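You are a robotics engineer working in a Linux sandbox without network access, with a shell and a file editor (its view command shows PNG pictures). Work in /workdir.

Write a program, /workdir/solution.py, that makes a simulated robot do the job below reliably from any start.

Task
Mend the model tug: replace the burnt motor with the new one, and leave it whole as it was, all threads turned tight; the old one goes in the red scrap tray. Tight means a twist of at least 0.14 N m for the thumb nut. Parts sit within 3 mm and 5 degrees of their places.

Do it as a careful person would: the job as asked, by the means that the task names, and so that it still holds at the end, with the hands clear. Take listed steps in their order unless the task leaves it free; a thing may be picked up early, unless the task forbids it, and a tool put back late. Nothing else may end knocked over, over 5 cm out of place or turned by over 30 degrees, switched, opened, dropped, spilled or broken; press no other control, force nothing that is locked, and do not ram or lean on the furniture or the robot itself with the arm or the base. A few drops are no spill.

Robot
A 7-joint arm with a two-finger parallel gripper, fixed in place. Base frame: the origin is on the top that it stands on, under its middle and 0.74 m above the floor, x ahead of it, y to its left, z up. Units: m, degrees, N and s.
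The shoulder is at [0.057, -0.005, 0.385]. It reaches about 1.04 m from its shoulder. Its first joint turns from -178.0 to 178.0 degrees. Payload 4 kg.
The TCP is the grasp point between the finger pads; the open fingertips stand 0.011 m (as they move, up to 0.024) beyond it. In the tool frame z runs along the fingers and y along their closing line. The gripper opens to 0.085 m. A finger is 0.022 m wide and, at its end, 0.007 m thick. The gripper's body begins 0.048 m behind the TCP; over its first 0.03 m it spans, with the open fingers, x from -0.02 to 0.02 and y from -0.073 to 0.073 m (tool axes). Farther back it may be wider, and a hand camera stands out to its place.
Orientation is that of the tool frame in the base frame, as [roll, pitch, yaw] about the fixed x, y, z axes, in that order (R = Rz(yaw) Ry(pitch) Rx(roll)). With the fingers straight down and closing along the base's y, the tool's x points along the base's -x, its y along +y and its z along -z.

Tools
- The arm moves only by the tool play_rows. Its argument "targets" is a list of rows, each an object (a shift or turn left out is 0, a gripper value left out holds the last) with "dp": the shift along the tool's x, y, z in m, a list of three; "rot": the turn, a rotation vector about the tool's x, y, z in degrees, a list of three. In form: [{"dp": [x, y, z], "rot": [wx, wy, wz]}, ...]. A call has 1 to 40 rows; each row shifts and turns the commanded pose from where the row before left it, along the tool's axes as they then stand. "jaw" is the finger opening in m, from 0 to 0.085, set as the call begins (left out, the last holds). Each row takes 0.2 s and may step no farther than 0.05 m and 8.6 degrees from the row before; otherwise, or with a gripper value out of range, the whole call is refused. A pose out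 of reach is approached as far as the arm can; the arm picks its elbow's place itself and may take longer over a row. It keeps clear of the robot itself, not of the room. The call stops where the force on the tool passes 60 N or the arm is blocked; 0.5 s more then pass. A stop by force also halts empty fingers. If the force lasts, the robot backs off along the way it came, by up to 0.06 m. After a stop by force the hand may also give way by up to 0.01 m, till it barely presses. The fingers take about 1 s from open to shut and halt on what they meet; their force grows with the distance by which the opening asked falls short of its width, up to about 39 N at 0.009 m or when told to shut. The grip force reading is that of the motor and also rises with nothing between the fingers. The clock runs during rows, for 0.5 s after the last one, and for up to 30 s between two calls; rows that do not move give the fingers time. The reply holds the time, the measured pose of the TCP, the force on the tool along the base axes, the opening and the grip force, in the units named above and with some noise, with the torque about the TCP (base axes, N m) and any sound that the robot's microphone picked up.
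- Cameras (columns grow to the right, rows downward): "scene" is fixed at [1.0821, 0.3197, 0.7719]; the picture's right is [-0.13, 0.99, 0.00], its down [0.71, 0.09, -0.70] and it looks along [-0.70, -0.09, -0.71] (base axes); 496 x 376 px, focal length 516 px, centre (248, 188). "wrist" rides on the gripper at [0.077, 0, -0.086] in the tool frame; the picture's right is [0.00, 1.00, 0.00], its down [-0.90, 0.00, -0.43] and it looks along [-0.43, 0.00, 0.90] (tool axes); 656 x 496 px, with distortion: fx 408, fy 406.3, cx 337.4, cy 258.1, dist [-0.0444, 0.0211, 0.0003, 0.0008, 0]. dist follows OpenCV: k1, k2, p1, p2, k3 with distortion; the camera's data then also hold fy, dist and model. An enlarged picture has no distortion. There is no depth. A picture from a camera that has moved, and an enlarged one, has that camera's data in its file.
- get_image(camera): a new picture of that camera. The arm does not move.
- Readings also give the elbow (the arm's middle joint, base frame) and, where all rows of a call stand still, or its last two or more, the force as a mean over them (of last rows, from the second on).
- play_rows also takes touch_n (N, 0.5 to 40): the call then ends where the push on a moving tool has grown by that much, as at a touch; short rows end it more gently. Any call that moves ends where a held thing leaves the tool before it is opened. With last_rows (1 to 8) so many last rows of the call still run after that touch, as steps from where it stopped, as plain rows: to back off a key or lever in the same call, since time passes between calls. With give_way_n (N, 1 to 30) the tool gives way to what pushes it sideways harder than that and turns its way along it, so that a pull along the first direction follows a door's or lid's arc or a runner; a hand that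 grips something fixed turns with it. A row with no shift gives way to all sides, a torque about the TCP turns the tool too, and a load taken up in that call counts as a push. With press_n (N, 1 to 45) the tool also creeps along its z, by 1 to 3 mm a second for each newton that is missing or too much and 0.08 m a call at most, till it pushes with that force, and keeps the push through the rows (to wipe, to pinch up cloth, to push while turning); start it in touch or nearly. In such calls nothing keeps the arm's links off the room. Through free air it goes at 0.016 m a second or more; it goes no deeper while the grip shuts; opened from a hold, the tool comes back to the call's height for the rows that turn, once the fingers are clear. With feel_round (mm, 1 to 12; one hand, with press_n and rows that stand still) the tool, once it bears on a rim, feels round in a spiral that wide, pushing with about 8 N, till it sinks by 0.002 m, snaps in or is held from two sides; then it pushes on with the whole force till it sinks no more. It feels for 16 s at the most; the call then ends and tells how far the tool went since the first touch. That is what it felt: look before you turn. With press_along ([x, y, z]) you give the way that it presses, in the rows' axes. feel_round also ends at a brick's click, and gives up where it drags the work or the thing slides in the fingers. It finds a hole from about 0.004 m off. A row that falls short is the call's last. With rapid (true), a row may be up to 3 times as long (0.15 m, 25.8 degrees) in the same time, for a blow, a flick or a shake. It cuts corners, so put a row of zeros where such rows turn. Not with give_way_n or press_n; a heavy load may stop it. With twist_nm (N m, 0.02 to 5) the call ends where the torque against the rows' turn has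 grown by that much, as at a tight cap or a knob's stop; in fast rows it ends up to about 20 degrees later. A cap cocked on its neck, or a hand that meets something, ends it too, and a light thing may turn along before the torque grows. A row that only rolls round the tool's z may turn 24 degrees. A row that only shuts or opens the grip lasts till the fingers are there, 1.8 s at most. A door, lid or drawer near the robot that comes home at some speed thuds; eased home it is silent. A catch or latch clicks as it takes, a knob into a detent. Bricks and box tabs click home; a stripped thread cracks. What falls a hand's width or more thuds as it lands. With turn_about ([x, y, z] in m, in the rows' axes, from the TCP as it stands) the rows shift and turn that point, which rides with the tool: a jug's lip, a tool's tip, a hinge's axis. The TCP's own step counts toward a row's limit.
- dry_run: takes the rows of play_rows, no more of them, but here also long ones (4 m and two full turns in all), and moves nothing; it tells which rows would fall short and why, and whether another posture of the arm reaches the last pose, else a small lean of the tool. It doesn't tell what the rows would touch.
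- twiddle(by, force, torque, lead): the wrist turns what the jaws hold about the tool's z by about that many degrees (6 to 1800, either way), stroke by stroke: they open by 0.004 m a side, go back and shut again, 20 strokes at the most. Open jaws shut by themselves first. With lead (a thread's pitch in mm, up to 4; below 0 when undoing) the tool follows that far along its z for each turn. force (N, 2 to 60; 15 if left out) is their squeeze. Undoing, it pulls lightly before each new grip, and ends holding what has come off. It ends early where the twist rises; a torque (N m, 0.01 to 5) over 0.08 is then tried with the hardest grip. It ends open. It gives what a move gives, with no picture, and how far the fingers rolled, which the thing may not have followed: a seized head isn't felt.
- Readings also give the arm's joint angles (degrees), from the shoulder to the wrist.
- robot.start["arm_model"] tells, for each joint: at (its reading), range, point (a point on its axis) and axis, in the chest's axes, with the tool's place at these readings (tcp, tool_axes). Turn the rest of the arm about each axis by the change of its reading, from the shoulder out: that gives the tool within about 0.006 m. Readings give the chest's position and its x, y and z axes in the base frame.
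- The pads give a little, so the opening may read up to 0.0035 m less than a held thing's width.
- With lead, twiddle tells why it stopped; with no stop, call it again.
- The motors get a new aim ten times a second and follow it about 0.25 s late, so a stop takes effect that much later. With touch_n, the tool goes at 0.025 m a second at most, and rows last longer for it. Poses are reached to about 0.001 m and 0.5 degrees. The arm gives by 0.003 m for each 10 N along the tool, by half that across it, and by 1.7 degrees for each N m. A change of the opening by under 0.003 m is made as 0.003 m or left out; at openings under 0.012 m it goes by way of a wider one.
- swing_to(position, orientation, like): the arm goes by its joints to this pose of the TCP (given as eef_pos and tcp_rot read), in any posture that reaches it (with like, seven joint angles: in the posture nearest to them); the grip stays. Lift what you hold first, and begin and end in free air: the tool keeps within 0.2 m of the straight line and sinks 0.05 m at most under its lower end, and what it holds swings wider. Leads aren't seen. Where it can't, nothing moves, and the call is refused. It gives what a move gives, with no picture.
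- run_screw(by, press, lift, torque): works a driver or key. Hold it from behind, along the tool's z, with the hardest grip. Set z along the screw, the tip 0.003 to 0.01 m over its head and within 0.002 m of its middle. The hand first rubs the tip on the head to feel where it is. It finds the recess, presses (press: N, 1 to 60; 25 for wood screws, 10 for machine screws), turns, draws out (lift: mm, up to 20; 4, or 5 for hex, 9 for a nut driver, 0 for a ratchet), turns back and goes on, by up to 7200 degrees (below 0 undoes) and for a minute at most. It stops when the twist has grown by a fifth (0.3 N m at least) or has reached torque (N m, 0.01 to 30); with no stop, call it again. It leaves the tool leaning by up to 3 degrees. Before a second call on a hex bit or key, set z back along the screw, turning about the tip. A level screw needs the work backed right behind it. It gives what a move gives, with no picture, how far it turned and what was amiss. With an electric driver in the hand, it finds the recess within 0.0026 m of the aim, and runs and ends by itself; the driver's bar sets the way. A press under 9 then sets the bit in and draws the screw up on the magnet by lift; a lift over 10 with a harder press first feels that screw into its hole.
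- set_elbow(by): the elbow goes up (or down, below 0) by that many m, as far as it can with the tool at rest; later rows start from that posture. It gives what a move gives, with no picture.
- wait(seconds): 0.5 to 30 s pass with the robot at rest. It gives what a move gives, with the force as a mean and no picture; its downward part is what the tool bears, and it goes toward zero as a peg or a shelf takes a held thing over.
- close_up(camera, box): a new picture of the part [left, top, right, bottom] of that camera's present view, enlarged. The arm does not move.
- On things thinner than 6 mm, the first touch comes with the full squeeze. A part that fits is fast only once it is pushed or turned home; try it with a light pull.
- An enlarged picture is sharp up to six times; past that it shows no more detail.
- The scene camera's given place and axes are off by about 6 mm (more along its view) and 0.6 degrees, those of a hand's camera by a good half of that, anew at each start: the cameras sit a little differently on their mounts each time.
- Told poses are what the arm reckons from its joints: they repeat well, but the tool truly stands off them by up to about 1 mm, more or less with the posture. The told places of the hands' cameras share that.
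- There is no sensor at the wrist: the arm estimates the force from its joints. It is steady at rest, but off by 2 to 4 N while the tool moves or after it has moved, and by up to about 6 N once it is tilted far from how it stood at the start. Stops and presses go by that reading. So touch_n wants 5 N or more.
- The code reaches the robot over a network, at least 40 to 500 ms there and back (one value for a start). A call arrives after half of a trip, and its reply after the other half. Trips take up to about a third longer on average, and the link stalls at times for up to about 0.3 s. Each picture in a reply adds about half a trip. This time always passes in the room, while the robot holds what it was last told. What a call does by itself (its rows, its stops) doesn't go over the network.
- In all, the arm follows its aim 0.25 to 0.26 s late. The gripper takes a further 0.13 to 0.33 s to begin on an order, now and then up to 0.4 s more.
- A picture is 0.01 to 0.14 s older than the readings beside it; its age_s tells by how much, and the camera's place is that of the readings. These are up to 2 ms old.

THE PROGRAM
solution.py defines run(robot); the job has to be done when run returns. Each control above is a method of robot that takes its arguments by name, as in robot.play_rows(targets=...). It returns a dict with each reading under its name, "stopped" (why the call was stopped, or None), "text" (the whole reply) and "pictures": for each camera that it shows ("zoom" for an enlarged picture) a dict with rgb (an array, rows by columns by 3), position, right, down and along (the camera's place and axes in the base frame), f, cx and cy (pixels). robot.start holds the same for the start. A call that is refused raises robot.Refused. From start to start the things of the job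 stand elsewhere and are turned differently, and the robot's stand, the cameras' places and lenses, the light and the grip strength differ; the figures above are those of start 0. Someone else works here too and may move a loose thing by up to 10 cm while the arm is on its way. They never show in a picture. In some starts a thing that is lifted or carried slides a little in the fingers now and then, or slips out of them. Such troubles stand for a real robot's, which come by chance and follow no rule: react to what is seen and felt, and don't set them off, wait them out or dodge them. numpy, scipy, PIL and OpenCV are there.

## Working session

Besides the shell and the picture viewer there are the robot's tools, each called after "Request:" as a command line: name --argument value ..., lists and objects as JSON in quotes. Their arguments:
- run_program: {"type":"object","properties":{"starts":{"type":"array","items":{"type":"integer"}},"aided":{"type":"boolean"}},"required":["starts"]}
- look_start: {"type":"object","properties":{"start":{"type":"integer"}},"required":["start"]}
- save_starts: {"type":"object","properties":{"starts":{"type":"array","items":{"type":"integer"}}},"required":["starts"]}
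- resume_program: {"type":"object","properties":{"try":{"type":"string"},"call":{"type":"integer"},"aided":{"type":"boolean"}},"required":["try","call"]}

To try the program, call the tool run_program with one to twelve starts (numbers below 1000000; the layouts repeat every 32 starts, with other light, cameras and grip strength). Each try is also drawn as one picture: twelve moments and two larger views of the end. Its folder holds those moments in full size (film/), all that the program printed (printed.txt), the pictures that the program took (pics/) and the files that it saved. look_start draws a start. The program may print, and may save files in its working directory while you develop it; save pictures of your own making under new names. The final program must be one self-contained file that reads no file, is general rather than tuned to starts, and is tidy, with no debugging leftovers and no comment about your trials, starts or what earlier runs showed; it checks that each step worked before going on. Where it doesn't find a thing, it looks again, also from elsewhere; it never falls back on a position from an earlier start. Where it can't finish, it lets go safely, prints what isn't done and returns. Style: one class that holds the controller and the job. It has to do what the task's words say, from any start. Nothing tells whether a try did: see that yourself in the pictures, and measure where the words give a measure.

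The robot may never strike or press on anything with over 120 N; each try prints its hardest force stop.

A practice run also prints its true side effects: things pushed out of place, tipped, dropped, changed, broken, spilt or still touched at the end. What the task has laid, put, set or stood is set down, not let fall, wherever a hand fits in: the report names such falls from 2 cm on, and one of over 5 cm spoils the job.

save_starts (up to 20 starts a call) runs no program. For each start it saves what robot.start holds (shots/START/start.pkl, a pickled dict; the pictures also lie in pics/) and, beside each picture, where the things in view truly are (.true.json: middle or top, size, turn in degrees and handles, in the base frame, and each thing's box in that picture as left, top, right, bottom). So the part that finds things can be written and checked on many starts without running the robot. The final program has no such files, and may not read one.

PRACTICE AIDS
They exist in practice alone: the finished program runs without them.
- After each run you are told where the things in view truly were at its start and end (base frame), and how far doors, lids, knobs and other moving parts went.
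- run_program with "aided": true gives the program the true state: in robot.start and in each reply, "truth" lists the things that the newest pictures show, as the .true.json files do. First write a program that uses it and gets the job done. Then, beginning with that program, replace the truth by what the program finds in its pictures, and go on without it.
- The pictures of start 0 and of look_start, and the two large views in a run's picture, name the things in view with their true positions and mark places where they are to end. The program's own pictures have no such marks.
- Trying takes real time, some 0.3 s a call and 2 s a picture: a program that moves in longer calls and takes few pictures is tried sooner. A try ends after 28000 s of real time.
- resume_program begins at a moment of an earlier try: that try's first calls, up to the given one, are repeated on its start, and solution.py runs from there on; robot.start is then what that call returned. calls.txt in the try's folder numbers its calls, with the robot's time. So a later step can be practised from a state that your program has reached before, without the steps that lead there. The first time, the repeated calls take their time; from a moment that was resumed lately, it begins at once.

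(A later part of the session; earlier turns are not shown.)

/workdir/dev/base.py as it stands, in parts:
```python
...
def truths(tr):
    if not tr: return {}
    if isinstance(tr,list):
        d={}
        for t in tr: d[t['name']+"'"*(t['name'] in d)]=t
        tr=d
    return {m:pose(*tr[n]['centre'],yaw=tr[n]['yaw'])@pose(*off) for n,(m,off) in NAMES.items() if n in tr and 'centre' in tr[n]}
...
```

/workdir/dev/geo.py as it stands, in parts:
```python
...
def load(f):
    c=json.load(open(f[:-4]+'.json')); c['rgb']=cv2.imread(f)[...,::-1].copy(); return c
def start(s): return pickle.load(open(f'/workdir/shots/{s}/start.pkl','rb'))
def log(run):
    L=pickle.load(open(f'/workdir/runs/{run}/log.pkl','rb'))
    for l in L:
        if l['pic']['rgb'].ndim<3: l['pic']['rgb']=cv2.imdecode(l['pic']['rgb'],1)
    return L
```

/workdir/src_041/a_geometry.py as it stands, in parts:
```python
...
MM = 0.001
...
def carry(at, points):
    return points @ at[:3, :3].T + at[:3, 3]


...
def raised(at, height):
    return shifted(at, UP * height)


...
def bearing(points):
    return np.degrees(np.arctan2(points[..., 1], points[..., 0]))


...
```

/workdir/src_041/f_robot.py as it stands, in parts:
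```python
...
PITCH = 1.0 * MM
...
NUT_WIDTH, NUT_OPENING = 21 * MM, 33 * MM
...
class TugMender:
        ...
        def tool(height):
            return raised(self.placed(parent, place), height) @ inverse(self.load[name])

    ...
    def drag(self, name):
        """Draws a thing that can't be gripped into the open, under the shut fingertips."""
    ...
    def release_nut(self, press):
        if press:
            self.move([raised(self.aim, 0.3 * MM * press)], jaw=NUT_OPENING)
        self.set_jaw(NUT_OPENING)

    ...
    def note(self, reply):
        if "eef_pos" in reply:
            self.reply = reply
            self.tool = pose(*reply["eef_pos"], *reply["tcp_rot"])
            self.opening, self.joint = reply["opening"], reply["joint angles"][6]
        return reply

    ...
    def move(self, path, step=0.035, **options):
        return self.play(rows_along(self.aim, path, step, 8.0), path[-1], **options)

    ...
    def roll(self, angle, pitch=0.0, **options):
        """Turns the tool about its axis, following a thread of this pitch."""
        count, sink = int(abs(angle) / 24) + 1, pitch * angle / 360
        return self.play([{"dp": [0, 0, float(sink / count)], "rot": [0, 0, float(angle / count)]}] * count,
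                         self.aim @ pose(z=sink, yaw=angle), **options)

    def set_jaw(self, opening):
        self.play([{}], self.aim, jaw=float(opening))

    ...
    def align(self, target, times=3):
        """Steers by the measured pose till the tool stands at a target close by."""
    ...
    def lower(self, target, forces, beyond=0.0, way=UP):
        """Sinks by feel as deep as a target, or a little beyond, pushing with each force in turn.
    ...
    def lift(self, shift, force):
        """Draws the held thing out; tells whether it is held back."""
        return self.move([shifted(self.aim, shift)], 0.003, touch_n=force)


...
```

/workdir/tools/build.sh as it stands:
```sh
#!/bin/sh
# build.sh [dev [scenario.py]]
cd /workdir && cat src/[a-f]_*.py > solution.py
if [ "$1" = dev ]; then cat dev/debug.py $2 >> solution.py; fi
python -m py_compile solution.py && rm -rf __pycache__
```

```bash
cd /workdir
cat dev/base.py | head -60; python - <<'E'
exec(open('/workdir/dev/base.py').read())
for r,rng in (('041_start268',range(28,37)),('041_start257',range(30,45))):
    L=pickle.load(open(f'runs/{r}/log.pkl','rb'))
    for i in rng:
        l=L[i]; tr=truths(l['truth']); b=l['board']
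        out=[]
        for t in l['truth']:
            if t['name'] in('thumb nut','tug hull','blue motor clamp'):
                p=carry(inverse(b),np.array(t['middle']))*1000
                out.append('%s %s %s'%(t['name'][-4:],np.round(p,1),t.get('turn',t.get('turned'))))
        print(r[-3:],i,l['tag'],' | '.join(out))
print(L[30]['truth'][0])
E
```

```text
import sys, pickle, time, json, glob; sys.path.insert(0,'/workdir/dev')
import geo
for f in sorted(glob.glob('/workdir/src/[a-f]_*.py')): exec(compile(open(f).read(),f,'exec'))
np.set_printoptions(precision=2, suppress=True, linewidth=170)
NAMES={'tug hull':('hull',(0,0,-0.062)),'tug deckhouse':('deckhouse',(0,0,-0.0045)),'tug wheelhouse':('wheelhouse',(0,0,-0.0025)),'yellow funnel':('funnel',(0,0,0)),'thumb nut':('fore nut',(0,0,0)),"thumb nut'":('aft nut',(0,0,0)),'blue motor clamp':('clamp',(0,0,0)),'new motor':('new motor',(0.0055,0,0)),'burnt motor':('burnt motor',(0.0055,0,0)),'red scrap tray':('tray',(0,0,-0.021))}
def truths(tr):
    if not tr: return {}
    if isinstance(tr,list):
        d={}
        for t in tr: d[t['name']+"'"*(t['name'] in d)]=t
        tr=d
    return {m:pose(*tr[n]['centre'],yaw=tr[n]['yaw'])@pose(*off) for n,(m,off) in NAMES.items() if n in tr and 'centre' in tr[n]}
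def logview(l):
    v=mkview(l); v.at=v.told@l['mount']; v.things=l['things']; v.board=l['board']; v.held=l['held']; return v
def mkview(l):
    T=np.eye(4); T[:3,:3]=l['R']; T[:3,3]=l['p']; v=develop(l['pic'],T)
    v.screens=[(hand_shapes(round(l['o']*1000))[0],T,0.0015),(ROBOT_STAND,np.eye(4),0)]; v.tag=l['tag']; v.truth=truths(l['truth']); v.o=l['o']
    return v
def draw(v,items,sc=2):
    im=cv2.resize(v.rgb[...,::-1].astype(np.uint8),None,fx=sc,fy=sc,interpolation=cv2.INTER_CUBIC)
    for form,at,others in items:
        i=seen_edges(v,form,at,others)
        for p in project(v,carry(at,form.rim[i])): cv2.circle(im,tuple(np.round(((p+0.5)*sc-0.5)*16).astype(int)),12,(255,0,255),-1,16,4)
    return im
def montage(ims,n):
    h=max(i.shape[0] for i in ims); w=max(i.shape[1] for i in ims); o=[np.pad(i,((0,h-i.shape[0]),(0,w-i.shape[1]),(0,0))) for i in ims]
    while len(o)%n: o.append(o[0]*0)
    cv2.imwrite('/workdir/view/a.png',np.vstack([np.hstack(o[i:i+n]) for i in range(0,len(o),n)]))
def err(a,b):
    d=inverse(b)@a; return np.r_[d[:3,3]*1000,Rotation.from_matrix(d[:3,:3]).as_rotvec(degrees=True)]
def setview(e):
    l=dict(e['l']); l['pic']=dict(l['pic'])
    if l['pic']['rgb'].ndim<3: l['pic']['rgb']=cv2.imdecode(l['pic']['rgb'],1)
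    v=mkview(l); v.at=v.told@e['mount']; return vTraceback (most recent call last):
  File "<stdin>", line 9, in <module>
KeyError: 'middle'
```

```bash
cd /workdir && for f in runs/0{23,26,30,34,41}_start*/detail.txt; do echo -n "${f:5:13} "; grep -B3 -A2 "lift .* 7 ->" $f | grep "see_nut\|lift\|STOP" | sed 's/.*see_nut .* nut -> /h=/; s/.*lift.*-> /L:/; s/.*STOP.*/SLIP/' | tr -d '\n'; echo; done
```

```text
023_start102/ h=0.005057  L:False  h=0.005059  L:False  
023_start105/ h=0.005119  L:False  h=0.005185  L:False  
023_start106/ h=0.005245  L:False  h=0.005274  L:False  
023_start109/ h=0.005221  L:False  h=0.005246  L:False  
023_start113/ h=0.005072  L:False  h=0.004782  L:False  
023_start117/ h=0.004916  L:False  h=0.005143  L:False  
023_start96/d h=0.004817  L:False  h=0.00513  L:False  
023_start99/d h=0.005075  L:False  h=0.004854  L:False  
026_start36/d h=0.005017  L:False  h=0.0051  L:False  
026_start37/d h=0.005054  L:False  h=0.005329  L:False  
026_start41/d h=0.004871  L:False  h=0.005141  L:False  
026_start43/d h=0.004897  L:False  h=0.005272  L:False  
026_start58/d h=0.004819  L:False  h=0.005263  L:False  
026_start6/de h=0.004869  L:False  h=0.005058  L:False  
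026_start68/d h=0.005195  L:False  h=0.005347  L:False  
026_start99/d h=0.005118  L:False  h=0.004938  L:False  
030_start131/ h=0.004958  L:False  h=0.004957  L:False  
030_start138/ h=0.005182  L:False  h=0.005206  L:False  
030_start146/ h=0.004883  L:False  h=0.005086  L:False  
030_start147/ h=0.004889  L:False  h=0.005178  L:False  
030_start155/ h=0.004919  L:False  h=0.005216  L:False  
030_start157/ h=0.0051  L:False  h=0.005184  L:False  
034_start131/ h=0.00493  L:False  h=0.005249  L:False  
034_start155/ h=0.004951  L:False  h=0.005048  L:False  
034_start167/ h=0.005119  L:False  h=0.005333  L:False  
034_start177/ h=0.005006  L:False  h=0.00517  L:False  
034_start200/ h=0.004884  L:False  h=0.004944  L:False  
034_start206/ h=0.005005  L:False  h=0.00503  L:False  
034_start211/ h=0.005258  L:False  h=0.005158  L:False  
034_start222/ h=0.005015  L:False  h=0.004965  L:False  
041_start257/ h=0.005378  L:False  h=0.005344  L:False  h=0.006017  L:True  h=0.006017  L:True  h=0.005853  L:True  
041_start258/ h=0.005021  L:False  h=0.005423  L:False  
041_start268/ h=0.005277  L:False  h=0.005286  L:False  
041_start271/ h=0.005075  L:False  h=0.005084  L:False  
041_start272/ h=0.004924  L:False  h=0.005047  L:False  
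041_start276/ 
041_start278/ h=0.004973  L:False  h=0.005109  L:False  
041_start279/ h=0.005291  L:False  h=0.005035  L:False  
041_start280/ h=0.005009  L:False  h=0.004884  L:False  
041_start281/ h=0.004882  L:False  h=0.005288  L:False  
041_start284/ h=0.004836  L:False  h=0.005187  L:False  
041_start287/ h=0.004987  L:False  h=0.005231  L:False  
```

```bash
cd /workdir && python - <<'E'
exec(open('/workdir/dev/base.py').read())
for r,rng in (('041_start268',range(25,37)),('041_start257',range(28,45))):
    L=pickle.load(open(f'runs/{r}/log.pkl','rb'))
    for i in rng:
        l=L[i]; b=l['board']
        out=[]
        for n,a in truths(l['truth']).items():
            if n in('fore nut','aft nut','hull','clamp'):
                d=inverse(b)@a
                if 'nut' in n and d[0,3]>0.07: continue
                out.append('%s %s %.0f'%(n[-4:],np.round(d[:3,3]*1000,1),bearing(d[:3,0])))
        print(r[-3:],i,l['tag'],' | '.join(out))
print(L[30]['truth'])
E
sed -n '/^19[0-9] /,/^24[0-9] /p' runs/041_start257/calls.txt | head -5
```

```text
268 25 291 hull [0.8 3.6 0. ] 2 |  nut [-39.2 -10.4 110. ] 2 | lamp [ 0.8  3.6 99. ] 2
268 26 298 hull [0.8 3.6 0. ] 2 |  nut [-39.2 -10.4 110. ] 2 | lamp [ 0.8  3.6 99. ] 2
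268 27 316 hull [0.8 3.6 0. ] 2 |  nut [-39.2 -10.4 111. ] -59 | lamp [ 0.8  3.6 99. ] 2
268 28 332 hull [0.8 3.6 0. ] 2 |  nut [-39.2 -10.4 112. ] -94 | lamp [ 0.8  3.6 99. ] 2
268 29 347 hull [0.8 3.6 0. ] 2 |  nut [-39.2 -10.4 113. ] -140 | lamp [ 0.8  3.6 99. ] 2
268 30 363 hull [0.8 3.6 0. ] 2 |  nut [-39.2 -10.4 113. ] 176 | lamp [ 0.8  3.6 99. ] 2
268 31 379 hull [0.8 4.6 0. ] 2 |  nut [-39.2 -10.4 114. ] 131 | lamp [ 0.8  3.6 99. ] 2
268 32 395 hull [0.8 4.6 0. ] 2 |  nut [-39.2 -10.4 115. ] 85 | lamp [ 0.8  3.6 99. ] 2
268 33 421 hull [0.8 4.6 0. ] 2 |  nut [-24.2  23.6 108. ] -91 | lamp [ -0.2   4.6 100. ] 2
268 34 430 hull [0.8 4.6 0. ] 2 |  nut [-24.2  23.6 108. ] -91 | lamp [ -0.2   4.6 100. ] 2
268 35 437 hull [0.8 4.6 0. ] 2 |  nut [-24.2  23.6 108. ] -91 | lamp [ -0.2   4.6 100. ] 2
268 36 459 hull [0.8 4.6 0. ] 2 |  nut [-24.2  23.6 108. ] -91 | lamp [ -0.2   4.6 100. ] 2
257 28 322 hull [ 0.2 -0.5  0. ] 0 |  nut [-39.7 -13.7 111. ] -55 | lamp [ 0.2 -0.5 99. ] -1
257 29 337 hull [ 0.2 -0.5  0. ] 0 |  nut [-39.7 -13.7 112. ] -93 | lamp [ 0.2 -0.5 99. ] -1
257 30 352 hull [ 0.2 -0.5  0. ] 0 |  nut [-39.7 -13.7 113. ] -140 | lamp [ 0.2 -1.5 99. ] -1
257 31 365 hull [ 0.2 -0.5  0. ] 0 |  nut [-39.7 -13.7 113. ] 175 | lamp [ 0.2 -1.5 99. ] 0
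257 32 380 hull [ 0.2 -1.5  0. ] 0 |  nut [-39.7 -14.7 114. ] 131 | lamp [ 0.2 -1.5 99. ] 0
257 33 394 hull [ 0.2 -1.5  0. ] 0 |  nut [-39.7 -14.7 115. ] 85 | lamp [ 0.2 -1.5 99. ] 0
257 34 419 hull [ 0.2 -1.5  0. ] 0 |  nut [-39.7 -14.7 116. ] 39 | lamp [ 0.2 -1.5 99. ] 0
257 35 427 hull [ 0.2 -1.5  0. ] 0 |  nut [-39.7 -14.7 116. ] 39 | lamp [ 0.2 -1.5 99. ] 0
257 36 432 hull [ 0.2 -1.5  0. ] 0 |  nut [-39.7 -14.7 116. ] 39 | lamp [ 0.2 -1.5 99. ] 0
257 37 446 hull [ 0.2 -1.5  0. ] 0 |  nut [-39.7 -14.7 116. ] 39 | lamp [ 0.2 -1.5 99. ] 0
257 38 451 hull [ 0.2 -1.5  0. ] 0 |  nut [-39.7 -14.7 116. ] 39 | lamp [ 0.2 -1.5 99. ] 0
257 39 467 hull [ 0.2 -1.5  0. ] 0 |  nut [-39.7 -14.7 116. ] 38 | lamp [ 0.2 -1.5 99. ] 0
257 40 485 hull [ 0.2 -1.5  0. ] 0 |  nut [-39.7 -14.7 116. ] 36 | lamp [ 0.2 -1.5 99. ] 0
257 41 502 hull [ 0.2 -1.5  0. ] 0 |  nut [-39.7 -14.7 116. ] 38 | lamp [ 0.2 -2.5 99. ] 0
257 42 520 hull [ 0.2 -1.5  0. ] 0 |  nut [-29.6 -38.6  79. ] -16 | lamp [ 0.2 -1.5 99. ] 0
257 43 526 hull [ 0.2 -1.5  0. ] 0 |  nut [-29.6 -38.6  79. ] -16 | lamp [ 0.2 -1.5 99. ] 0
257 44 534 hull [ 0.2 -1.5  0. ] 0 |  nut [-29.6 -38.6  79. ] -16 | lamp [ 0.2 -1.5 99. ] 0
[{'name': 'new motor', 'centre': [0.319, -0.109, 0.02], 'size': [0.051, 0.024, 0.02], 'yaw': -37.0, 'tilt': 0, 'foot_top_z': [0.01, 0.03]}, {'name': 'blue motor clamp', 'centre': [0.51, -0.145, 0.099], 'size': [0.1, 0.044, 0.008], 'yaw': -1.0, 'tilt': 0, 'foot_top_z': [0.095, 0.103]}, {'name': 'tug deckhouse', 'centre': [0.51, -0.283, 0.04], 'size': [0.127, 0.058, 0.06], 'yaw': -15.0, 'tilt': 0, 'foot_top_z': [0.01, 0.07]}, {'name': 'tug wheelhouse', 'centre': [0.543, -0.292, 0.081], 'size': [0.046, 0.044, 0.04], 'yaw': -15.0, 'tilt': 0, 'foot_top_z': [0.061, 0.101]}, {'name': 'yellow funnel', 'centre': [0.481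, -0.275, 0.081], 'size': [0.028, 0.027, 0.04], 'yaw': -15.0, 'tilt': 0, 'foot_top_z': [0.061, 0.101]}, {'name': 'thumb nut', 'centre': [0.47, -0.157, 0.113], 'size': [0.022, 0.022, 0.014], 'yaw': -140.0, 'tilt': 0, 'foot_top_z': [0.106, 0.12]}, {'name': 'thumb nut', 'centre': [0.596, -0.144, 0.079], 'size': [0.022, 0.022, 0.014], 'yaw': -97.0, 'tilt': 0, 'foot_top_z': [0.072, 0.086]}, {'name': 'tug tray', 'top': [0.745, -0.093, 0.014], 'size': [0.114, 0.084], 'yaw': 0.0}, {'name': 'tug hull', 'centre': [0.51, -0.144, 0.062], 'size': [0.29, 0.116, 0.104], 'yaw': 0.0, 'tilt': 0, 'foot_top_z': [0.01, 0.114]}, {'name': 'tug repair board', 'centre': [0.51, -0.173, 0.005], 'size': [0.76, 0.36, 0.01], 'yaw': 0.0, 'tilt': 0, 'foot_top_z': [0.0, 0.01]}, {'name': 'leaflet', 'centre': [0.545, 0.121, 0.133], 'size': [0.42, 0.193, 0.265], 'yaw': 0.0, 'tilt': 0, 'foot_top_z': [0.0, 0.265]}, {'name': 'red scrap tray', 'centre': [0.745, -0.093, 0.021], 'size': [0.12, 0.09, 0.022], 'yaw': 0.0, 'tilt': 0, 'foot_top_z': [0.01, 0.032]}]
190 422.1 s dry_run
191 425.3 s play_rows
192 426.6 s play_rows
193 426.7 s get_image
194 427.1 s dry_run
```

```bash
cd /workdir && awk '$2>398 && $2<480' runs/041_start257/calls.txt | tr '\n' ';'; echo; cat dev/sc_drag.py | head -40; ls runs/041_start257; ls runs/041_start257/pics | head -3
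```

```text
179 402.5 s play_rows;180 403.8 s play_rows;181 404.0 s dry_run;182 404.8 s play_rows;183 405.3 s play_rows;184 406.7 s play_rows;185 408.8 s wait;186 408.9 s dry_run;187 410.4 s play_rows;188 418.8 s play_rows;189 418.9 s get_image;190 422.1 s dry_run;191 425.3 s play_rows;192 426.6 s play_rows;193 426.7 s get_image;194 427.1 s dry_run;195 427.9 s play_rows;196 431.3 s play_rows;197 432.1 s play_rows;198 432.2 s get_image;199 445.2 s play_rows;200 446.0 s play_rows;201 446.1 s get_image;202 447.5 s play_rows;203 449.3 s play_rows;204 451.1 s play_rows;205 451.3 s get_image;206 452.7 s play_rows;207 453.5 s play_rows;208 454.9 s play_rows;209 455.7 s play_rows;210 460.8 s play_rows;211 462.1 s play_rows;212 463.0 s play_rows;213 467.1 s play_rows;214 467.2 s get_image;215 468.7 s play_rows;216 469.5 s play_rows;217 470.9 s play_rows;218 475.6 s play_rows;219 476.8 s play_rows;220 478.2 s play_rows;221 479.4 s play_rows;
def scenario(m):
    """drags parts over the mat"""
    rng=np.random.default_rng(int(abs(sum(m.robot.start['joint angles']))*10))
    def plan_drag(name):
        at,others=m.world[name],m.obstacles(name); tilt=rng.choice([0,15,30,30,45])
        for yaw in rng.permutation(range(0,360,20)):
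            shift=0.04*pose(yaw=yaw)[:3,0]; y=carry(inverse(m.board),at[:3,3]+shift)[1]
            if not(-0.18<y<0.12 and all(m.fits(name,shifted(at,shift*s)) for s in (0.5,1,1.3))): continue
            for tool in presses_for(name,at):
                if abs(180-lean(tool)-tilt)>3: continue
                path=[shifted(tool,shift*k/4+UP*rise) for k in range(5) for rise in (0,0.03,RETREAT)]
                if m.has_room([(hand_shapes(0)[1],each) for each in path],others,2*MM) and m.reaches([tool]):
                    S.update(at=at,shift=shift,tilt=tilt); return tool,shift
        raise RuntimeError('no drag')
    S={}; m.plan_drag=plan_drag
    def test(name):
        for k in range(4):
            try: m.drag(name)
            except (RuntimeError,InterruptedError) as e: print(name,e); m.find_missing(); continue
            m.find_missing(); d=m.world[name][:3,3]-S['at'][:3,3]
            print(name,'tilt',S['tilt'],'along %.0f aside %.0f lean %.0f'%(d@unit(S['shift'])*1000,np.linalg.norm(np.cross(d,unit(S['shift'])))*1000,lean(m.world[name])))
    m.insist(m.survey,4); m.find_missing()
    m.move_deckhouse('aside'); m.bring('fore nut','aside')
    mv=m.plan('fore nut','mat'); m.pick('fore nut',mv[0]); m.put('fore nut',*mv[1:]); test('fore nut')
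    m.stand_clear()
calls.txt
detail.txt
film
film.png
log.pkl
pics
printed.txt
solution.py
000_scene.json
000_scene.png
000_wrist.json
```

```bash
cd /workdir && ls shots | tr '\n' ' '; python - <<'E'
import pickle,glob,numpy as np
for f in sorted(glob.glob('/workdir/shots/*/start.pkl'),key=lambda f:int(f.split('/')[-2])):
    s=pickle.load(open(f,'rb')); n=int(f.split('/')[-2])
    import json
    t=json.load(open(glob.glob(f.replace('start.pkl','pics/*scene*.true.json'))[0])) if glob.glob(f.replace('start.pkl','pics/*scene*.true.json')) else None
    h=None
    if t:
        L=t if isinstance(t,list) else t.get('things',t)
        L=L if isinstance(L,list) else [dict(v,name=k) for k,v in L.items() if isinstance(v,dict)]
        h=[x.get('centre') for x in L if x['name']=='tug deckhouse']
    print(n,n%32,s['joint angles'],s['eef_pos'],h)
E
```

```text
0 1 10 11 12 13 14 15 16 17 18 19 2 20 21 22 23 24 25 26 27 28 29 3 30 31 4 5 6 7 8 9 0 0 [-29.7, 35.7, -58.0, 80.1, 30.1, 80.4, 151.9] [0.5365, 0.0251, 0.3711] [[0.462, 0.26, 0.102]]
1 1 [14.9, 28.3, -25.8, 75.7, 12.1, 78.7, 139.7] [0.4827, 0.2493, 0.3867] [[0.51, -0.143, 0.102]]
2 2 [-115.6, 27.6, 4.3, 85.3, -2.1, 67.2, -59.8] [-0.1691, -0.4277, 0.3264] [[0.057, -0.51, 0.102]]
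3 3 [68.5, 19.0, -5.9, 86.5, 2.0, 74.6, 105.4] [0.1895, 0.4189, 0.3903] [[0.093, 0.51, 0.102]]
4 4 [-26.8, 35.4, -53.0, 80.4, 28.3, 78.1, 153.3] [0.5424, 0.0284, 0.3589] [[0.51, -0.143, 0.102]]
5 5 [-12.0, 23.3, -48.6, 94.6, 18.4, 70.3, 139.5] [0.4392, 0.1562, 0.36] [[0.51, -0.043, 0.102]]
6 6 [64.9, 19.1, -5.6, 89.2, 1.9, 71.7, 109.2] [0.215, 0.4067, 0.3753] [[0.426, 0.295, 0.102]]
7 7 [16.1, 28.9, -22.4, 80.0, 11.1, 73.3, 140.9] [0.4842, 0.2462, 0.3558] [[0.391, 0.33, 0.102]]
8 8 [-48.7, 17.2, 3.4, 93.3, -1.1, 69.5, -127.7] [0.3237, -0.3265, 0.3671] [[0.295, -0.426, 0.102]]
9 9 [79.7, 20.8, -54.4, 89.7, 17.4, 78.3, 44.1] [-0.1313, 0.3519, 0.4087] [[0.143, 0.51, 0.102]]
10 10 [27.9, 27.3, -13.6, 76.0, 6.3, 77.4, 138.4] [0.4574, 0.2935, 0.3824] [[0.462, 0.26, 0.102]]
11 11 [-42.0, 23.9, -78.8, 95.4, 23.8, 80.5, 139.9] [0.4099, 0.0866, 0.4137] [[0.51, -0.043, 0.102]]
12 12 [-7.2, 26.9, 31.2, 84.7, -14.2, 72.3, -139.8] [0.4843, -0.2186, 0.3524] [[0.51, -0.143, 0.102]]
13 13 [11.6, 24.0, -27.0, 98.6, 12.2, 60.3, 137.3] [0.4229, 0.2193, 0.3068] [[0.462, 0.26, 0.102]]
14 14 [38.6, 17.7, -6.7, 95.5, 2.0, 66.8, 134.1] [0.3594, 0.2886, 0.3533] [[0.462, 0.26, 0.102]]
15 15 [-12.4, 27.2, 30.7, 77.0, -13.8, 79.3, -137.2] [0.4809, -0.2534, 0.3883] [[0.51, -0.043, 0.102]]
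16 16 [-45.0, 17.1, 2.1, 89.4, -0.7, 73.5, -132.8] [0.3537, -0.3078, 0.3878] [[0.51, -0.143, 0.102]]
17 17 [13.7, 28.3, -26.1, 76.4, 12.3, 77.9, 140.2] [0.4862, 0.2425, 0.383] [[0.462, 0.26, 0.102]]
18 18 [46.4, 16.2, -4.0, 89.8, 1.2, 74.0, 129.4] [0.3311, 0.3189, 0.3932] [[0.093, 0.51, 0.102]]
19 19 [35.8, 21.3, -9.3, 99.1, 3.9, 60.0, 133.7] [0.3693, 0.2856, 0.3106] [[0.143, 0.51, 0.102]]
20 20 [74.1, 16.6, -3.3, 87.1, 1.0, 76.3, 102.5] [0.1574, 0.4135, 0.4045] [[0.093, 0.51, 0.102]]
21 21 [56.8, 17.2, -5.1, 87.6, 1.6, 75.3, 117.8] [0.2687, 0.3726, 0.3978] [[0.426, 0.295, 0.102]]
22 22 [-3.7, 30.9, 34.1, 86.5, -18.1, 68.1, -139.3] [0.5034, -0.206, 0.3157] [[0.51, -0.043, 0.102]]
23 23 [-37.2, 25.4, -64.1, 91.9, 23.2, 77.4, 150.2] [0.4575, 0.0457, 0.3918] [[0.462, 0.26, 0.102]]
24 24 [100.3, 33.1, -23.2, 82.1, 13.5, 67.5, 54.7] [-0.1483, 0.4593, 0.3098] [[0.093, 0.51, 0.102]]
25 25 [18.3, 19.6, -22.9, 85.3, 7.7, 76.7, 138.1] [0.4168, 0.2471, 0.4002] [[0.462, 0.26, 0.102]]
26 26 [24.7, 31.9, 50.3, 84.2, -24.8, 75.6, -152.6] [0.541, -0.047, 0.3487] [[0.51, -0.043, 0.102]]
27 27 [67.0, 28.9, 2.0, 79.6, -1.0, 71.5, 115.0] [0.2648, 0.458, 0.3443] [[0.143, 0.51, 0.102]]
28 28 [47.0, 31.9, -10.9, 82.2, 6.3, 66.5, 121.3] [0.3589, 0.4078, 0.3086] [[0.143, 0.51, 0.102]]
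29 29 [89.0, 20.6, -5.9, 93.9, 2.2, 65.7, 84.6] [0.0347, 0.4313, 0.3396] [[0.143, 0.51, 0.102]]
30 30 [34.9, 27.0, -7.2, 75.6, 3.4, 77.5, 137.9] [0.4432, 0.3154, 0.3835] [[0.462, 0.26, 0.102]]
31 31 [18.0, 31.6, 55.2, 91.1, -27.4, 71.6, -137.9] [0.5031, -0.131, 0.3288] [[0.462, 0.26, 0.102]]
```

```bash
cd /workdir && cat > dev/sc_probe.py <<'E'
def scenario(m):
    def show(tag):
        r=m.robot.get_image(camera='wrist'); m.note(r)
        n=[t for t in r['truth'] if t['name']=='thumb nut' and t['centre'][0]<0.55]; h=[t for t in r['truth'] if t['name']=='tug hull']
        print(tag,'z%.1f o%.1f g%.0f F%s M%.2f'%(m.tool[2,3]*1000,m.opening*1000,m.reply['grip_force'],m.reply['wrist_force'],m.reply['moment'][2]),[(t['centre'],t['yaw'],t['tilt']) for t in n+h])
    show('start')
    m.set_jaw(0.0); show('shut')
    for k in range(6):
        m.roll(-15,PITCH); show('roll')
    for k in range(8):
        m.move([raised(m.aim,1*MM)]); show('up')
E
tools/build.sh dev dev/sc_probe.py
```

```text
(no output)
```

Request:
resume_program --try "runs/041_start257" --call 207 --aided true

```text
start 257: the program ran to its end; ended at 471 s after 31 calls; force stops 0; side effects: tug nut0 is still touched; picture: runs/042_start257/film.png
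truly, at the start (base frame, m): new motor middle [0.319, -0.109, 0.02], turned -37.0 degrees; tug deckhouse middle [0.51, -0.143, 0.102], turned 0.0 degrees; tug wheelhouse middle [0.544, -0.143, 0.143], turned 0.0 degrees; yellow funnel middle [0.48, -0.143, 0.143], turned 0.0 degrees; tug tray top [0.745, -0.093, 0.014], turned 0.0 degrees; tug hull middle [0.51, -0.143, 0.062], turned 0.0 degrees; leaflet middle [0.545, 0.121, 0.133], turned 0.0 degrees; tug repair board middle [0.51, -0.173, 0.005], turned 0.0 degrees; red scrap tray middle [0.745, -0.093, 0.021], turned 0.0 degrees
truly, at the end (base frame, m): new motor middle [0.319, -0.109, 0.02], turned -37.0 degrees; blue motor clamp middle [0.51, -0.145, 0.099], turned 0.0 degrees; tug deckhouse middle [0.51, -0.283, 0.04], turned -15.0 degrees; tug wheelhouse middle [0.543, -0.292, 0.081], turned -15.0 degrees; yellow funnel middle [0.481, -0.275, 0.081], turned -15.0 degrees; thumb nut middle [0.47, -0.158, 0.124], turned 100.0 degrees; thumb nut middle [0.595, -0.144, 0.079], turned -97.0 degrees; tug tray top [0.745, -0.093, 0.014], turned 0.0 degrees; tug hull middle [0.51, -0.145, 0.062], turned 0.0 degrees; tug repair board middle [0.51, -0.173, 0.005], turned 0.0 degrees; leaflet middle [0.545, 0.121, 0.133], turned 0.0 degrees; red scrap tray middle [0.745, -0.093, 0.021], turned 0.0 degrees
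start z138.1 o33.1 g0 F[-0.8, 0.8, 1.2] M0.28 [([0.47, -0.158, 0.116], 39.0, 0), ([0.51, -0.145, 0.062], 0.0, 0)]
shut z137.9 o20.3 g41 F[-0.6, 0.8, 1.3] M0.27 [([0.47, -0.158, 0.116], 39.0, 0), ([0.51, -0.145, 0.062], 0.0, 0)]
roll z137.8 o21.5 g41 F[-1.1, 1.5, 0.7] M-0.20 [([0.47, -0.158, 0.116], 41.0, 0), ([0.51, -0.145, 0.062], 0.0, 0)]
roll z137.8 o22.0 g41 F[0.0, 0.3, 0.2] M0.19 [([0.47, -0.158, 0.116], 41.0, 0), ([0.51, -0.145, 0.062], 0.0, 0)]
roll z137.8 o22.0 g41 F[-0.1, 1.5, 1.5] M0.13 [([0.47, -0.158, 0.116], 56.0, 0), ([0.51, -0.145, 0.062], 0.0, 0)]
roll z137.9 o22.0 g41 F[-0.6, 1.1, -0.4] M0.01 [([0.47, -0.158, 0.116], 71.0, 0), ([0.51, -0.145, 0.062], 0.0, 0)]
roll z137.8 o22.0 g41 F[0.1, 3.0, 0.8] M0.02 [([0.47, -0.158, 0.116], 85.0, 0), ([0.51, -0.145, 0.062], 0.0, 0)]
roll z137.9 o22.0 g41 F[-0.5, 0.9, 0.6] M0.09 [([0.47, -0.158, 0.116], 100.0, 0), ([0.51, -0.145, 0.062], 0.0, 0)]
up z138.5 o22.0 g41 F[-0.3, 0.2, -0.8] M0.06 [([0.47, -0.158, 0.117], 100.0, 0), ([0.51, -0.145, 0.062], 0.0, 0)]
up z139.8 o22.0 g41 F[-0.3, 0.5, -1.3] M0.06 [([0.47, -0.158, 0.118], 100.0, 0), ([0.51, -0.145, 0.062], 0.0, 0)]
up z140.8 o22.0 g41 F[-0.3, 1.0, -1.6] M-0.06 [([0.47, -0.158, 0.119], 100.0, 0), ([0.51, -0.145, 0.062], 0.0, 0)]
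up z141.9 o22.0 g41 F[-0.7, 1.0, -0.1] M0.11 [([0.47, -0.158, 0.12], 100.0, 0), ([0.51, -0.145, 0.062], 0.0, 0)]
up z142.4 o22.0 g40 F[0.1, 1.2, 0.3] M0.16 [([0.47, -0.158, 0.121], 100.0, 0), ([0.51, -0.145, 0.062], 0.0, 0)]
up z144.5 o22.0 g40 F[-0.1, 1.6, -0.3] M0.20 [([0.47, -0.158, 0.123], 100.0, 0), ([0.51, -0.145, 0.062], 0.0, 0)]
up z145.3 o22.0 g41 F[0.0, 1.5, -1.3] M0.16 [([0.47, -0.158, 0.123], 100.0, 0), ([0.51, -0.145, 0.062], 0.0, 0)]
up z146.4 o22.0 g41 F[-0.7, 0.8, -0.5] M0.02 [([0.47, -0.158, 0.124], 100.0, 0), ([0.51, -0.145, 0.062], 0.0, 0)]
t 470.7 pics 0
```

```bash
cd /workdir
cat > dev/sc_probe.py <<'E'
def scenario(m):
    def show(tag):
        r=m.robot.get_image(camera='wrist'); m.note(r)
        n=[t for t in r['truth'] if t['name']=='thumb nut' and t['centre'][0]<0.55]; h=[t for t in r['truth'] if t['name']=='tug hull']
        print(tag,'z%.1f o%.1f F%s M%.2f'%(m.tool[2,3]*1000,m.opening*1000,m.reply['wrist_force'][2],m.reply['moment'][2]),[(t['centre'][2],t['yaw'],t['tilt']) for t in n+h], m.reply.get('sound',''))
    m.set_jaw(0.0); show('shut')
    for k in range(3):
        m.roll(-105,PITCH); show('roll')
    for k in range(8):
        m.move([raised(m.aim,1*MM)]); show('up')
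E
tools/build.sh dev dev/sc_probe.py
```

```text
(no output)
```

Request:
resume_program --try "runs/041_start257" --call 207 --aided true

```text
start 257: the program ran to its end; ended at 470 s after 24 calls; force stops 0; side effects: tug nut0 is still touched; picture: runs/043_start257/film.png
truly, at the start (base frame, m): new motor middle [0.319, -0.109, 0.02], turned -37.0 degrees; tug deckhouse middle [0.51, -0.143, 0.102], turned 0.0 degrees; tug wheelhouse middle [0.544, -0.143, 0.143], turned 0.0 degrees; yellow funnel middle [0.48, -0.143, 0.143], turned 0.0 degrees; tug tray top [0.745, -0.093, 0.014], turned 0.0 degrees; tug hull middle [0.51, -0.143, 0.062], turned 0.0 degrees; leaflet middle [0.545, 0.121, 0.133], turned 0.0 degrees; tug repair board middle [0.51, -0.173, 0.005], turned 0.0 degrees; red scrap tray middle [0.745, -0.093, 0.021], turned 0.0 degrees
truly, at the end (base frame, m): new motor middle [0.319, -0.109, 0.02], turned -37.0 degrees; blue motor clamp middle [0.51, -0.145, 0.099], turned 0.0 degrees; tug deckhouse middle [0.51, -0.283, 0.04], turned -15.0 degrees; tug wheelhouse middle [0.543, -0.292, 0.081], turned -15.0 degrees; yellow funnel middle [0.481, -0.275, 0.081], turned -15.0 degrees; thumb nut middle [0.47, -0.158, 0.123], turned 39.0 degrees; thumb nut middle [0.595, -0.144, 0.079], turned -97.0 degrees; tug tray top [0.745, -0.093, 0.014], turned 0.0 degrees; tug hull middle [0.51, -0.145, 0.062], turned 0.0 degrees; tug repair board middle [0.51, -0.173, 0.005], turned 0.0 degrees; leaflet middle [0.545, 0.121, 0.133], turned 0.0 degrees; red scrap tray middle [0.745, -0.093, 0.021], turned 0.0 degrees
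shut z138.0 o20.3 F1.2 M0.27 [(0.116, 39.0, 0), (0.062, 0.0, 0)] 
roll z138.4 o21.5 F-0.1 M-0.10 [(0.116, 41.0, 0), (0.062, 0.0, 0)] 
roll z139.6 o22.0 F0.3 M0.01 [(0.116, 40.0, 0), (0.062, 0.0, 0)] 
roll z140.1 o20.3 F2.4 M0.00 [(0.116, 39.0, 0), (0.062, 0.0, 0)] 
up z140.1 o20.3 F-0.1 M0.02 [(0.116, 39.0, 0), (0.062, 0.0, 0)] 
up z142.2 o20.3 F0.2 M0.08 [(0.118, 39.0, 0), (0.062, 0.0, 0)] 
up z142.7 o20.3 F-0.5 M0.11 [(0.119, 39.0, 0), (0.062, 0.0, 0)] 
up z143.8 o20.3 F-0.4 M0.07 [(0.12, 39.0, 0), (0.062, 0.0, 0)] 
up z144.8 o20.3 F-0.5 M0.06 [(0.121, 39.0, 0), (0.062, 0.0, 0)] 
up z145.5 o20.3 F-0.5 M0.10 [(0.122, 39.0, 0), (0.062, 0.0, 0)] 
up z146.4 o20.3 F-0.1 M0.07 [(0.122, 39.0, 0), (0.062, 0.0, 0)] 
up z147.4 o20.3 F0.2 M0.09 [(0.123, 39.0, 0), (0.062, 0.0, 0)] 
t 470.0 pics 0
```

```bash
cd /workdir && cat > dev/sc_probe.py <<'E'
def scenario(m):
    def show(tag):
        r=m.robot.get_image(camera='wrist'); m.note(r)
        n=[t for t in r['truth'] if t['name']=='thumb nut' and t['centre'][0]<0.55]; h=[t for t in r['truth'] if t['name']=='tug hull']
        print(tag,'z%.1f o%.1f F%s M%.2f'%(m.tool[2,3]*1000,m.opening*1000,m.reply['wrist_force'][2],m.reply['moment'][2]),[(t['centre'][2],t['yaw'],t['tilt']) for t in n+h], m.reply.get('sound',''))
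    base=m.aim
    m.roll(-315); m.set_jaw(0.0); m.move([raised(m.aim,-1.5*MM)]); m.roll(315,PITCH); show('on')
    m.release_nut(5); m.set_jaw(0.0); start=m.tool; show('regrip')
    print(m.move([raised(m.aim,8*MM)],0.0005,touch_n=7)); show('slow lift')
    print(m.lower(start,(10,10))); show('lowered')
    m.set_jaw(NUT_OPENING); m.align(raised(base,-0.9*MM)); m.set_jaw(0.0); m.roll(-315,PITCH); show('off')
    m.set_jaw(NUT_OPENING); m.roll(315); m.set_jaw(0.0);  m.roll(-315,PITCH); show('off2')
    print(m.move([raised(m.aim,8*MM)],0.0005,touch_n=7)); show('slow lift')
E
tools/build.sh dev dev/sc_probe.py
```

```text
(no output)
```

Request:
resume_program --try "runs/041_start257" --call 207 --aided true

```text
start 257: the program ran to its end; ended at 496 s after 23 calls; force stops 0; side effects: tug nut0 is still touched; picture: runs/044_start257/film.png
truly, at the start (base frame, m): new motor middle [0.319, -0.109, 0.02], turned -37.0 degrees; tug deckhouse middle [0.51, -0.143, 0.102], turned 0.0 degrees; tug wheelhouse middle [0.544, -0.143, 0.143], turned 0.0 degrees; yellow funnel middle [0.48, -0.143, 0.143], turned 0.0 degrees; tug tray top [0.745, -0.093, 0.014], turned 0.0 degrees; tug hull middle [0.51, -0.143, 0.062], turned 0.0 degrees; leaflet middle [0.545, 0.121, 0.133], turned 0.0 degrees; tug repair board middle [0.51, -0.173, 0.005], turned 0.0 degrees; red scrap tray middle [0.745, -0.093, 0.021], turned 0.0 degrees
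truly, at the end (base frame, m): new motor middle [0.319, -0.109, 0.02], turned -37.0 degrees; blue motor clamp middle [0.51, -0.145, 0.099], turned 0.0 degrees; tug deckhouse middle [0.51, -0.283, 0.04], turned -15.0 degrees; tug wheelhouse middle [0.543, -0.292, 0.081], turned -15.0 degrees; yellow funnel middle [0.481, -0.275, 0.081], turned -15.0 degrees; thumb nut middle [0.47, -0.159, 0.126], turned -7.0 degrees; thumb nut middle [0.595, -0.144, 0.079], turned -97.0 degrees; tug tray top [0.745, -0.094, 0.014], turned 0.0 degrees; tug hull middle [0.51, -0.145, 0.062], turned 0.0 degrees; tug repair board middle [0.51, -0.173, 0.005], turned 0.0 degrees; leaflet middle [0.545, 0.121, 0.133], turned 0.0 degrees; red scrap tray middle [0.745, -0.094, 0.021], turned 0.0 degrees
on z137.0 o20.3 F3.2 M0.04 [(0.115, 83.0, 0), (0.062, 0.0, 0)] 
regrip z136.9 o20.3 F0.6 M0.19 [(0.115, 83.0, 0), (0.062, 0.0, 0)] 
True
slow lift z136.9 o20.3 F0.5 M0.19 [(0.115, 83.0, 0), (0.062, 0.0, 0)] 
0.0
lowered z136.9 o20.3 F0.5 M0.19 [(0.115, 83.0, 0), (0.062, 0.0, 0)] 
off z139.2 o20.3 F-0.5 M0.15 [(0.117, 39.0, 0), (0.062, 0.0, 0)] 
off2 z139.4 o20.3 F0.5 M0.10 [(0.117, -6.0, 0), (0.062, 0.0, 0)] 
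False
slow lift z148.8 o20.3 F0.2 M0.05 [(0.126, -7.0, 0), (0.062, 0.0, 0)] 
t 495.8 pics 0
```

```bash
cd /workdir
sed -n 400,480p runs/041_start257/detail.txt | cut -c1-330 | grep -v "seek\|track" | sed -n 1,30p; cat dev/mock.py dev/t_drops.py
```

```text
1486.4 travel (182.0 -224.2 174.7|-172.3 -6.4 -80.4) 0.085 -> None j3 16 j5 -16 j6 64 j7 -43 pred -50 
1514.1 travel (265.3 101.9 217.0|180.0 -10.0 -3.1) 0.085 -> None j3 3 j5 -3 j6 66 j7 1 pred -0 
1529.6 travel (-400.0 -150.0 220.0|180.0 0.0 -80.2) 0.085 -> None j3 24 j5 -12 j6 35 j7 13 pred -0 
1542.8 travel (-281.9 155.9 207.9|180.0 20.0 5.0) 0.085 -> None j3 -9 j5 3 j6 46 j7 -4 pred 0 
1557.3 SHORT row 1
1558.9 travel (352.2 -29.2 193.2|180.0 -30.0 -12.0) 0.085 -> None j3 -1 j5 1 j6 38 j7 -0 pred 0 
1572.3 SHORT row 1
1573.5 travel (337.0 61.8 158.3|156.1 -18.7 48.2) 0.085 -> None j3 -10 j5 17 j6 30 j7 40 pred 50 
1579.7 SHORT row 1
1580.8 travel (337.0 61.8 158.3|-156.1 -18.7 -59.8) 0.085 -> None j3 9 j5 -15 j6 30 j7 -40 pred -50 
1580.8 locate deckhouse -> None  cpu385
1580.8 plan aft nut seat -> [grip w21 c0 hull (-550.5 127.7 116.0|0.0 0.0 15.3)]  
1614.3 swing (-85.2 -120.4 91.2|-178.1 -0.4 -29.1) [-39 45.9 -2.4 106.2] -> True  
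1614.3 ASTRAY (-84.3 -120.3 92.9|-178.1 -0.3 -29.3) wanted (-91.7 -131.4 72.4|-180.0 0.0 -29.7) rows 3 [-38.0, 37.6, -0.6, 104.9, 0.5, 37.4, 7.0] [-39.0, 45.8, -2.4, 106.0, -0.5, 28.2, 8.2] t: 1614.3 eef_pos: [0.4249, -0.2634, 0.0929] tcp_rot: [-178.1, -0.3, -29.6] wrist_force: [1.1, 3.1, 4.7] moment: [-0.17, 0.25, -0.01] openin
1614.3 travel (-91.7 -131.4 72.4|-180.0 0.0 -29.7) 0.037 !! InterruptedError('the arm did not get there')
1614.3 pick aft nut grip w21 c0 !! InterruptedError('the arm did not get there')
1614.3 plan aft nut seat -> [grip w21 c0 hull (-550.5 127.7 116.0|0.0 0.0 15.3)]  
1617.1 swing (-91.7 -131.6 90.7|-177.7 -0.5 -29.4) [-41.3 46.1 -3 105.9] -> True  
1617.1 ASTRAY (-91.2 -131.5 92.4|-177.8 -0.7 -29.3) wanted (-91.7 -131.4 72.4|-180.0 0.0 -29.7) rows 1 [-38.6, 45.5, -0.8, 106.3, 0.3, 27.8, 7.8] [-41.3, 45.8, -3.0, 106.1, -0.3, 27.8, 9.9] t: 1617.1 eef_pos: [0.4179, -0.2746, 0.0924] tcp_rot: [-177.8, -0.7, -29.6] wrist_force: [0.1, 1.0, 5.5] moment: [0.15, 0.18, 0.12] opening:
1617.1 travel (-91.7 -131.4 72.4|-180.0 0.0 -29.7) 0.037 !! InterruptedError('the arm did not get there')
1617.1 pick aft nut grip w21 c0 !! InterruptedError('the arm did not get there')
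1617.1 plan aft nut seat -> [grip w21 c0 hull (-550.5 127.7 116.0|0.0 0.0 15.3)]  
1620.2 swing (-91.2 -131.6 90.9|-177.5 -0.3 -29.5) [-41.6 46.3 -3.2 105.6] -> True  
1620.2 ASTRAY (-91.2 -131.8 91.8|-177.2 -0.3 -29.4) wanted (-91.7 -131.4 72.4|-180.0 0.0 -29.7) rows 1 [-38.5, 45.7, -0.8, 105.7, 0.3, 28.7, 7.6] [-42.1, 46.1, -3.6, 105.5, -0.6, 28.6, 10.3] t: 1620.2 eef_pos: [0.4179, -0.2749, 0.0918] tcp_rot: [-177.2, -0.3, -29.7] wrist_force: [-0.2, 0.7, 4.9] moment: [0.0, 0.14, 0.06] opening
1620.2 travel (-91.7 -131.4 72.4|-180.0 0.0 -29.7) 0.037 !! InterruptedError('the arm did not get there')
1620.2 pick aft nut grip w21 c0 !! InterruptedError('the arm did not get there')
1620.2 plan aft nut seat -> [grip w21 c0 hull (-550.5 127.7 116.0|0.0 0.0 15.3)]  
1623.1 swing (-91.3 -131.6 91.1|-177.9 -0.4 -29.6) [-41 46.1 -2.8 105.8] -> True  
1623.1 ASTRAY (-91.1 -131.7 92.1|-177.6 -0.4 -29.5) wanted (-91.7 -131.4 72.4|-180.0 0.0 -29.7) rows 1 [-38.1, 45.6, -0.5, 106.0, 0.4, 28.2, 7.3] [-41.4, 46.0, -3.1, 105.8, -0.4, 28.3, 9.8] t: 1623.1 eef_pos: [0.418, -0.2748, 0.0921] tcp_rot: [-177.6, -0.4, -29.8] wrist_force: [-0.6, -0.6, 4.2] moment: [0.12, 0.23, -0.04] openin
1623.1 travel (-91.7 -131.4 72.4|-180.0 0.0 -29.7) 0.037 !! InterruptedError('the arm did not get there')
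exec(open('/workdir/dev/base.py').read())
def layout(s):
    T=json.load(open(glob.glob(f'/workdir/shots/{s}/pics/*scene.true.json')[0])); T=T if isinstance(T,list) else T.get('things',T)
    return truths({t['name']:t for t in T if 'centre' in t})
def mender(s):
    st=geo.start(s); R=SimpleNamespace(start=st,Refused=KeyError); m=TugMender(R); tr=layout(s)
    H=at_height(tr['deckhouse'],0); m.board=H; m.world={'hull':H}
    for n,(p,seat) in SEATS.items():
        if n!='new motor': m.world[n]=m.world[p]@seat
    m.world['tray']=H@pose(.235,.05); m.world['new motor']=tr.get('new motor',H@pose(-.2,-.09,.02,yaw=50))
    m.fixtures+=[(BOARD,H),(TABLE,H)]; m.keep_out=[(LEAFLET,H)]
    m.bare=(abs(CELLS[...,0])<.37)&(CELLS[...,1]>-.205)&(CELLS[...,1]<.145)&~((abs(CELLS[...,0])<.13)&(abs(CELLS[...,1])<.06))
    m.reaches=lambda t:True; m.unwind=lambda:None; m.aim=m.tool=H@pose(z=.2,roll=180); m.joint=last_joint(m.tool)
    return m
def rel(m,at):
    d=inverse(m.board)@at; return '(%.0f %.0f %.0f|%.0f)'%(*d[:3,3]*1000,lean(d))
def bring(m,name,where,out):
    for k in range(6):
        if m.is_at(name,where): return True
        t=time.time(); mv=m.plan(name,where)
        if not mv:
            try: tool,sh=m.plan_drag(name)
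            except RuntimeError: out.append('STUCK %.0fs'%(time.time()-t)); return False
            m.relocate(name,shifted(m.world[name],sh)); out.append('drag>%s t%.0f %.0fs'%(rel(m,m.world[name]),180-lean(tool),time.time()-t)); continue
        g,parent,place=mv; a=m.world[name]@g.at; P=m.placed(parent,place); b=P@g.at
        out.append('%s>%s w%.0f c%.0f t%.0f/%.0f j%.0f/%.0f%s'%(name[:5],rel(m,P) if not parent else parent,g.width*1000,g.cost,180-lean(a),180-lean(b),last_joint(a),last_joint(b),' %.0fs'%(time.time()-t) if time.time()-t>1.5 else ''))
        m.relocate(name,P)
    out.append('LOOP'); return False
JOB=[('deckhouse','aside'),('fore nut','aside'),('aft nut','aside'),('clamp','aside'),('burnt motor','tray'),('new motor','seat'),('clamp','seat'),('fore nut','seat'),('aft nut','seat'),('deckhouse','seat')]
if __name__=='__main__' and len(sys.argv)>1: exec(sys.argv[1])
"""t_drops.py name seed count : plan the recovery from random lying poses"""
import sys; A=sys.argv[1:]; sys.argv=sys.argv[:1]
exec(open('/workdir/dev/mock.py').read())
name,seed,count=A[0],int(A[1]),int(A[2]); rng=np.random.default_rng(seed); ok=0; T=[]
for k in range(count):
    s=int(rng.integers(32)); m=mender(s); out=[]
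    upto={'fore nut':7,'clamp':6,'new motor':5,'burnt motor':4,'deckhouse':0,'funnel':1,'wheelhouse':1}[name]
    for n,w in JOB[:upto]: bring(m,n,w,out)
    out=[]; th=PARTS[name]
    if name=='deckhouse': m.world['funnel']=m.board@pose(.3,-.1,.03); m.world['wheelhouse']=m.board@pose(.3,-.17,.0275)
    while True:
        rest=th.rests[rng.integers(min(len(th.rests),2 if name=='clamp' else 9))]; x,y=rng.uniform(-.17,.17),rng.normal(0,.075)
        level=MAT_TOP if abs(y)>0.04 or name in('clamp','deckhouse') else DECK_TOP
        at=resting(th.form,m.board@pose(x,y,yaw=rng.uniform(0,360))@rest,level)
        if -.19<y<.14 and m.has_room([(th.form,raised(at,0.6*MM))],m.obstacles(name),0.0002) and borne(m.obstacles(name),name,at[:3,3],level,0.002): break
    m.relocate(name,at); t=time.time()
    r=bring(m,name,'tray' if name=='burnt motor' else 'seat',out); ok+=r; T.append(time.time()-t)
    if not r or len(out)>int(A[3]) or T[-1]>25: print(s,rel(m,at),'yaw %.0f'%bearing((inverse(m.board)@at)[:3,1]),' | '.join(out),flush=True)
print(name,ok,'of',count,'time',np.percentile(T,[50,90,100]))
```

Request:
save_starts --starts '[291,297,306,307,308,312,315,316,317,323,329,338,339,340,344,347,348,349,372,404]'

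```text
shots/291: start.pkl, pics/000_scene.true.json, pics/000_wrist.true.json
shots/297: start.pkl, pics/000_scene.true.json, pics/000_wrist.true.json
shots/306: start.pkl, pics/000_scene.true.json, pics/000_wrist.true.json
shots/307: start.pkl, pics/000_scene.true.json, pics/000_wrist.true.json
shots/308: start.pkl, pics/000_scene.true.json, pics/000_wrist.true.json
shots/312: start.pkl, pics/000_scene.true.json, pics/000_wrist.true.json
shots/315: start.pkl, pics/000_scene.true.json, pics/000_wrist.true.json
shots/316: start.pkl, pics/000_scene.true.json, pics/000_wrist.true.json
shots/317: start.pkl, pics/000_scene.true.json, pics/000_wrist.true.json
shots/323: start.pkl, pics/000_scene.true.json, pics/000_wrist.true.json
shots/329: start.pkl, pics/000_scene.true.json, pics/000_wrist.true.json
shots/338: start.pkl, pics/000_scene.true.json, pics/000_wrist.true.json
shots/339: start.pkl, pics/000_scene.true.json, pics/000_wrist.true.json
shots/340: start.pkl, pics/000_scene.true.json, pics/000_wrist.true.json
shots/344: start.pkl, pics/000_scene.true.json, pics/000_wrist.true.json
shots/347: start.pkl, pics/000_scene.true.json, pics/000_wrist.true.json
shots/348: start.pkl, pics/000_scene.true.json, pics/000_wrist.true.json
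shots/349: start.pkl, pics/000_scene.true.json, pics/000_wrist.true.json
shots/372: start.pkl, pics/000_scene.true.json, pics/000_wrist.true.json
shots/404: start.pkl, pics/000_scene.true.json, pics/000_wrist.true.json
```

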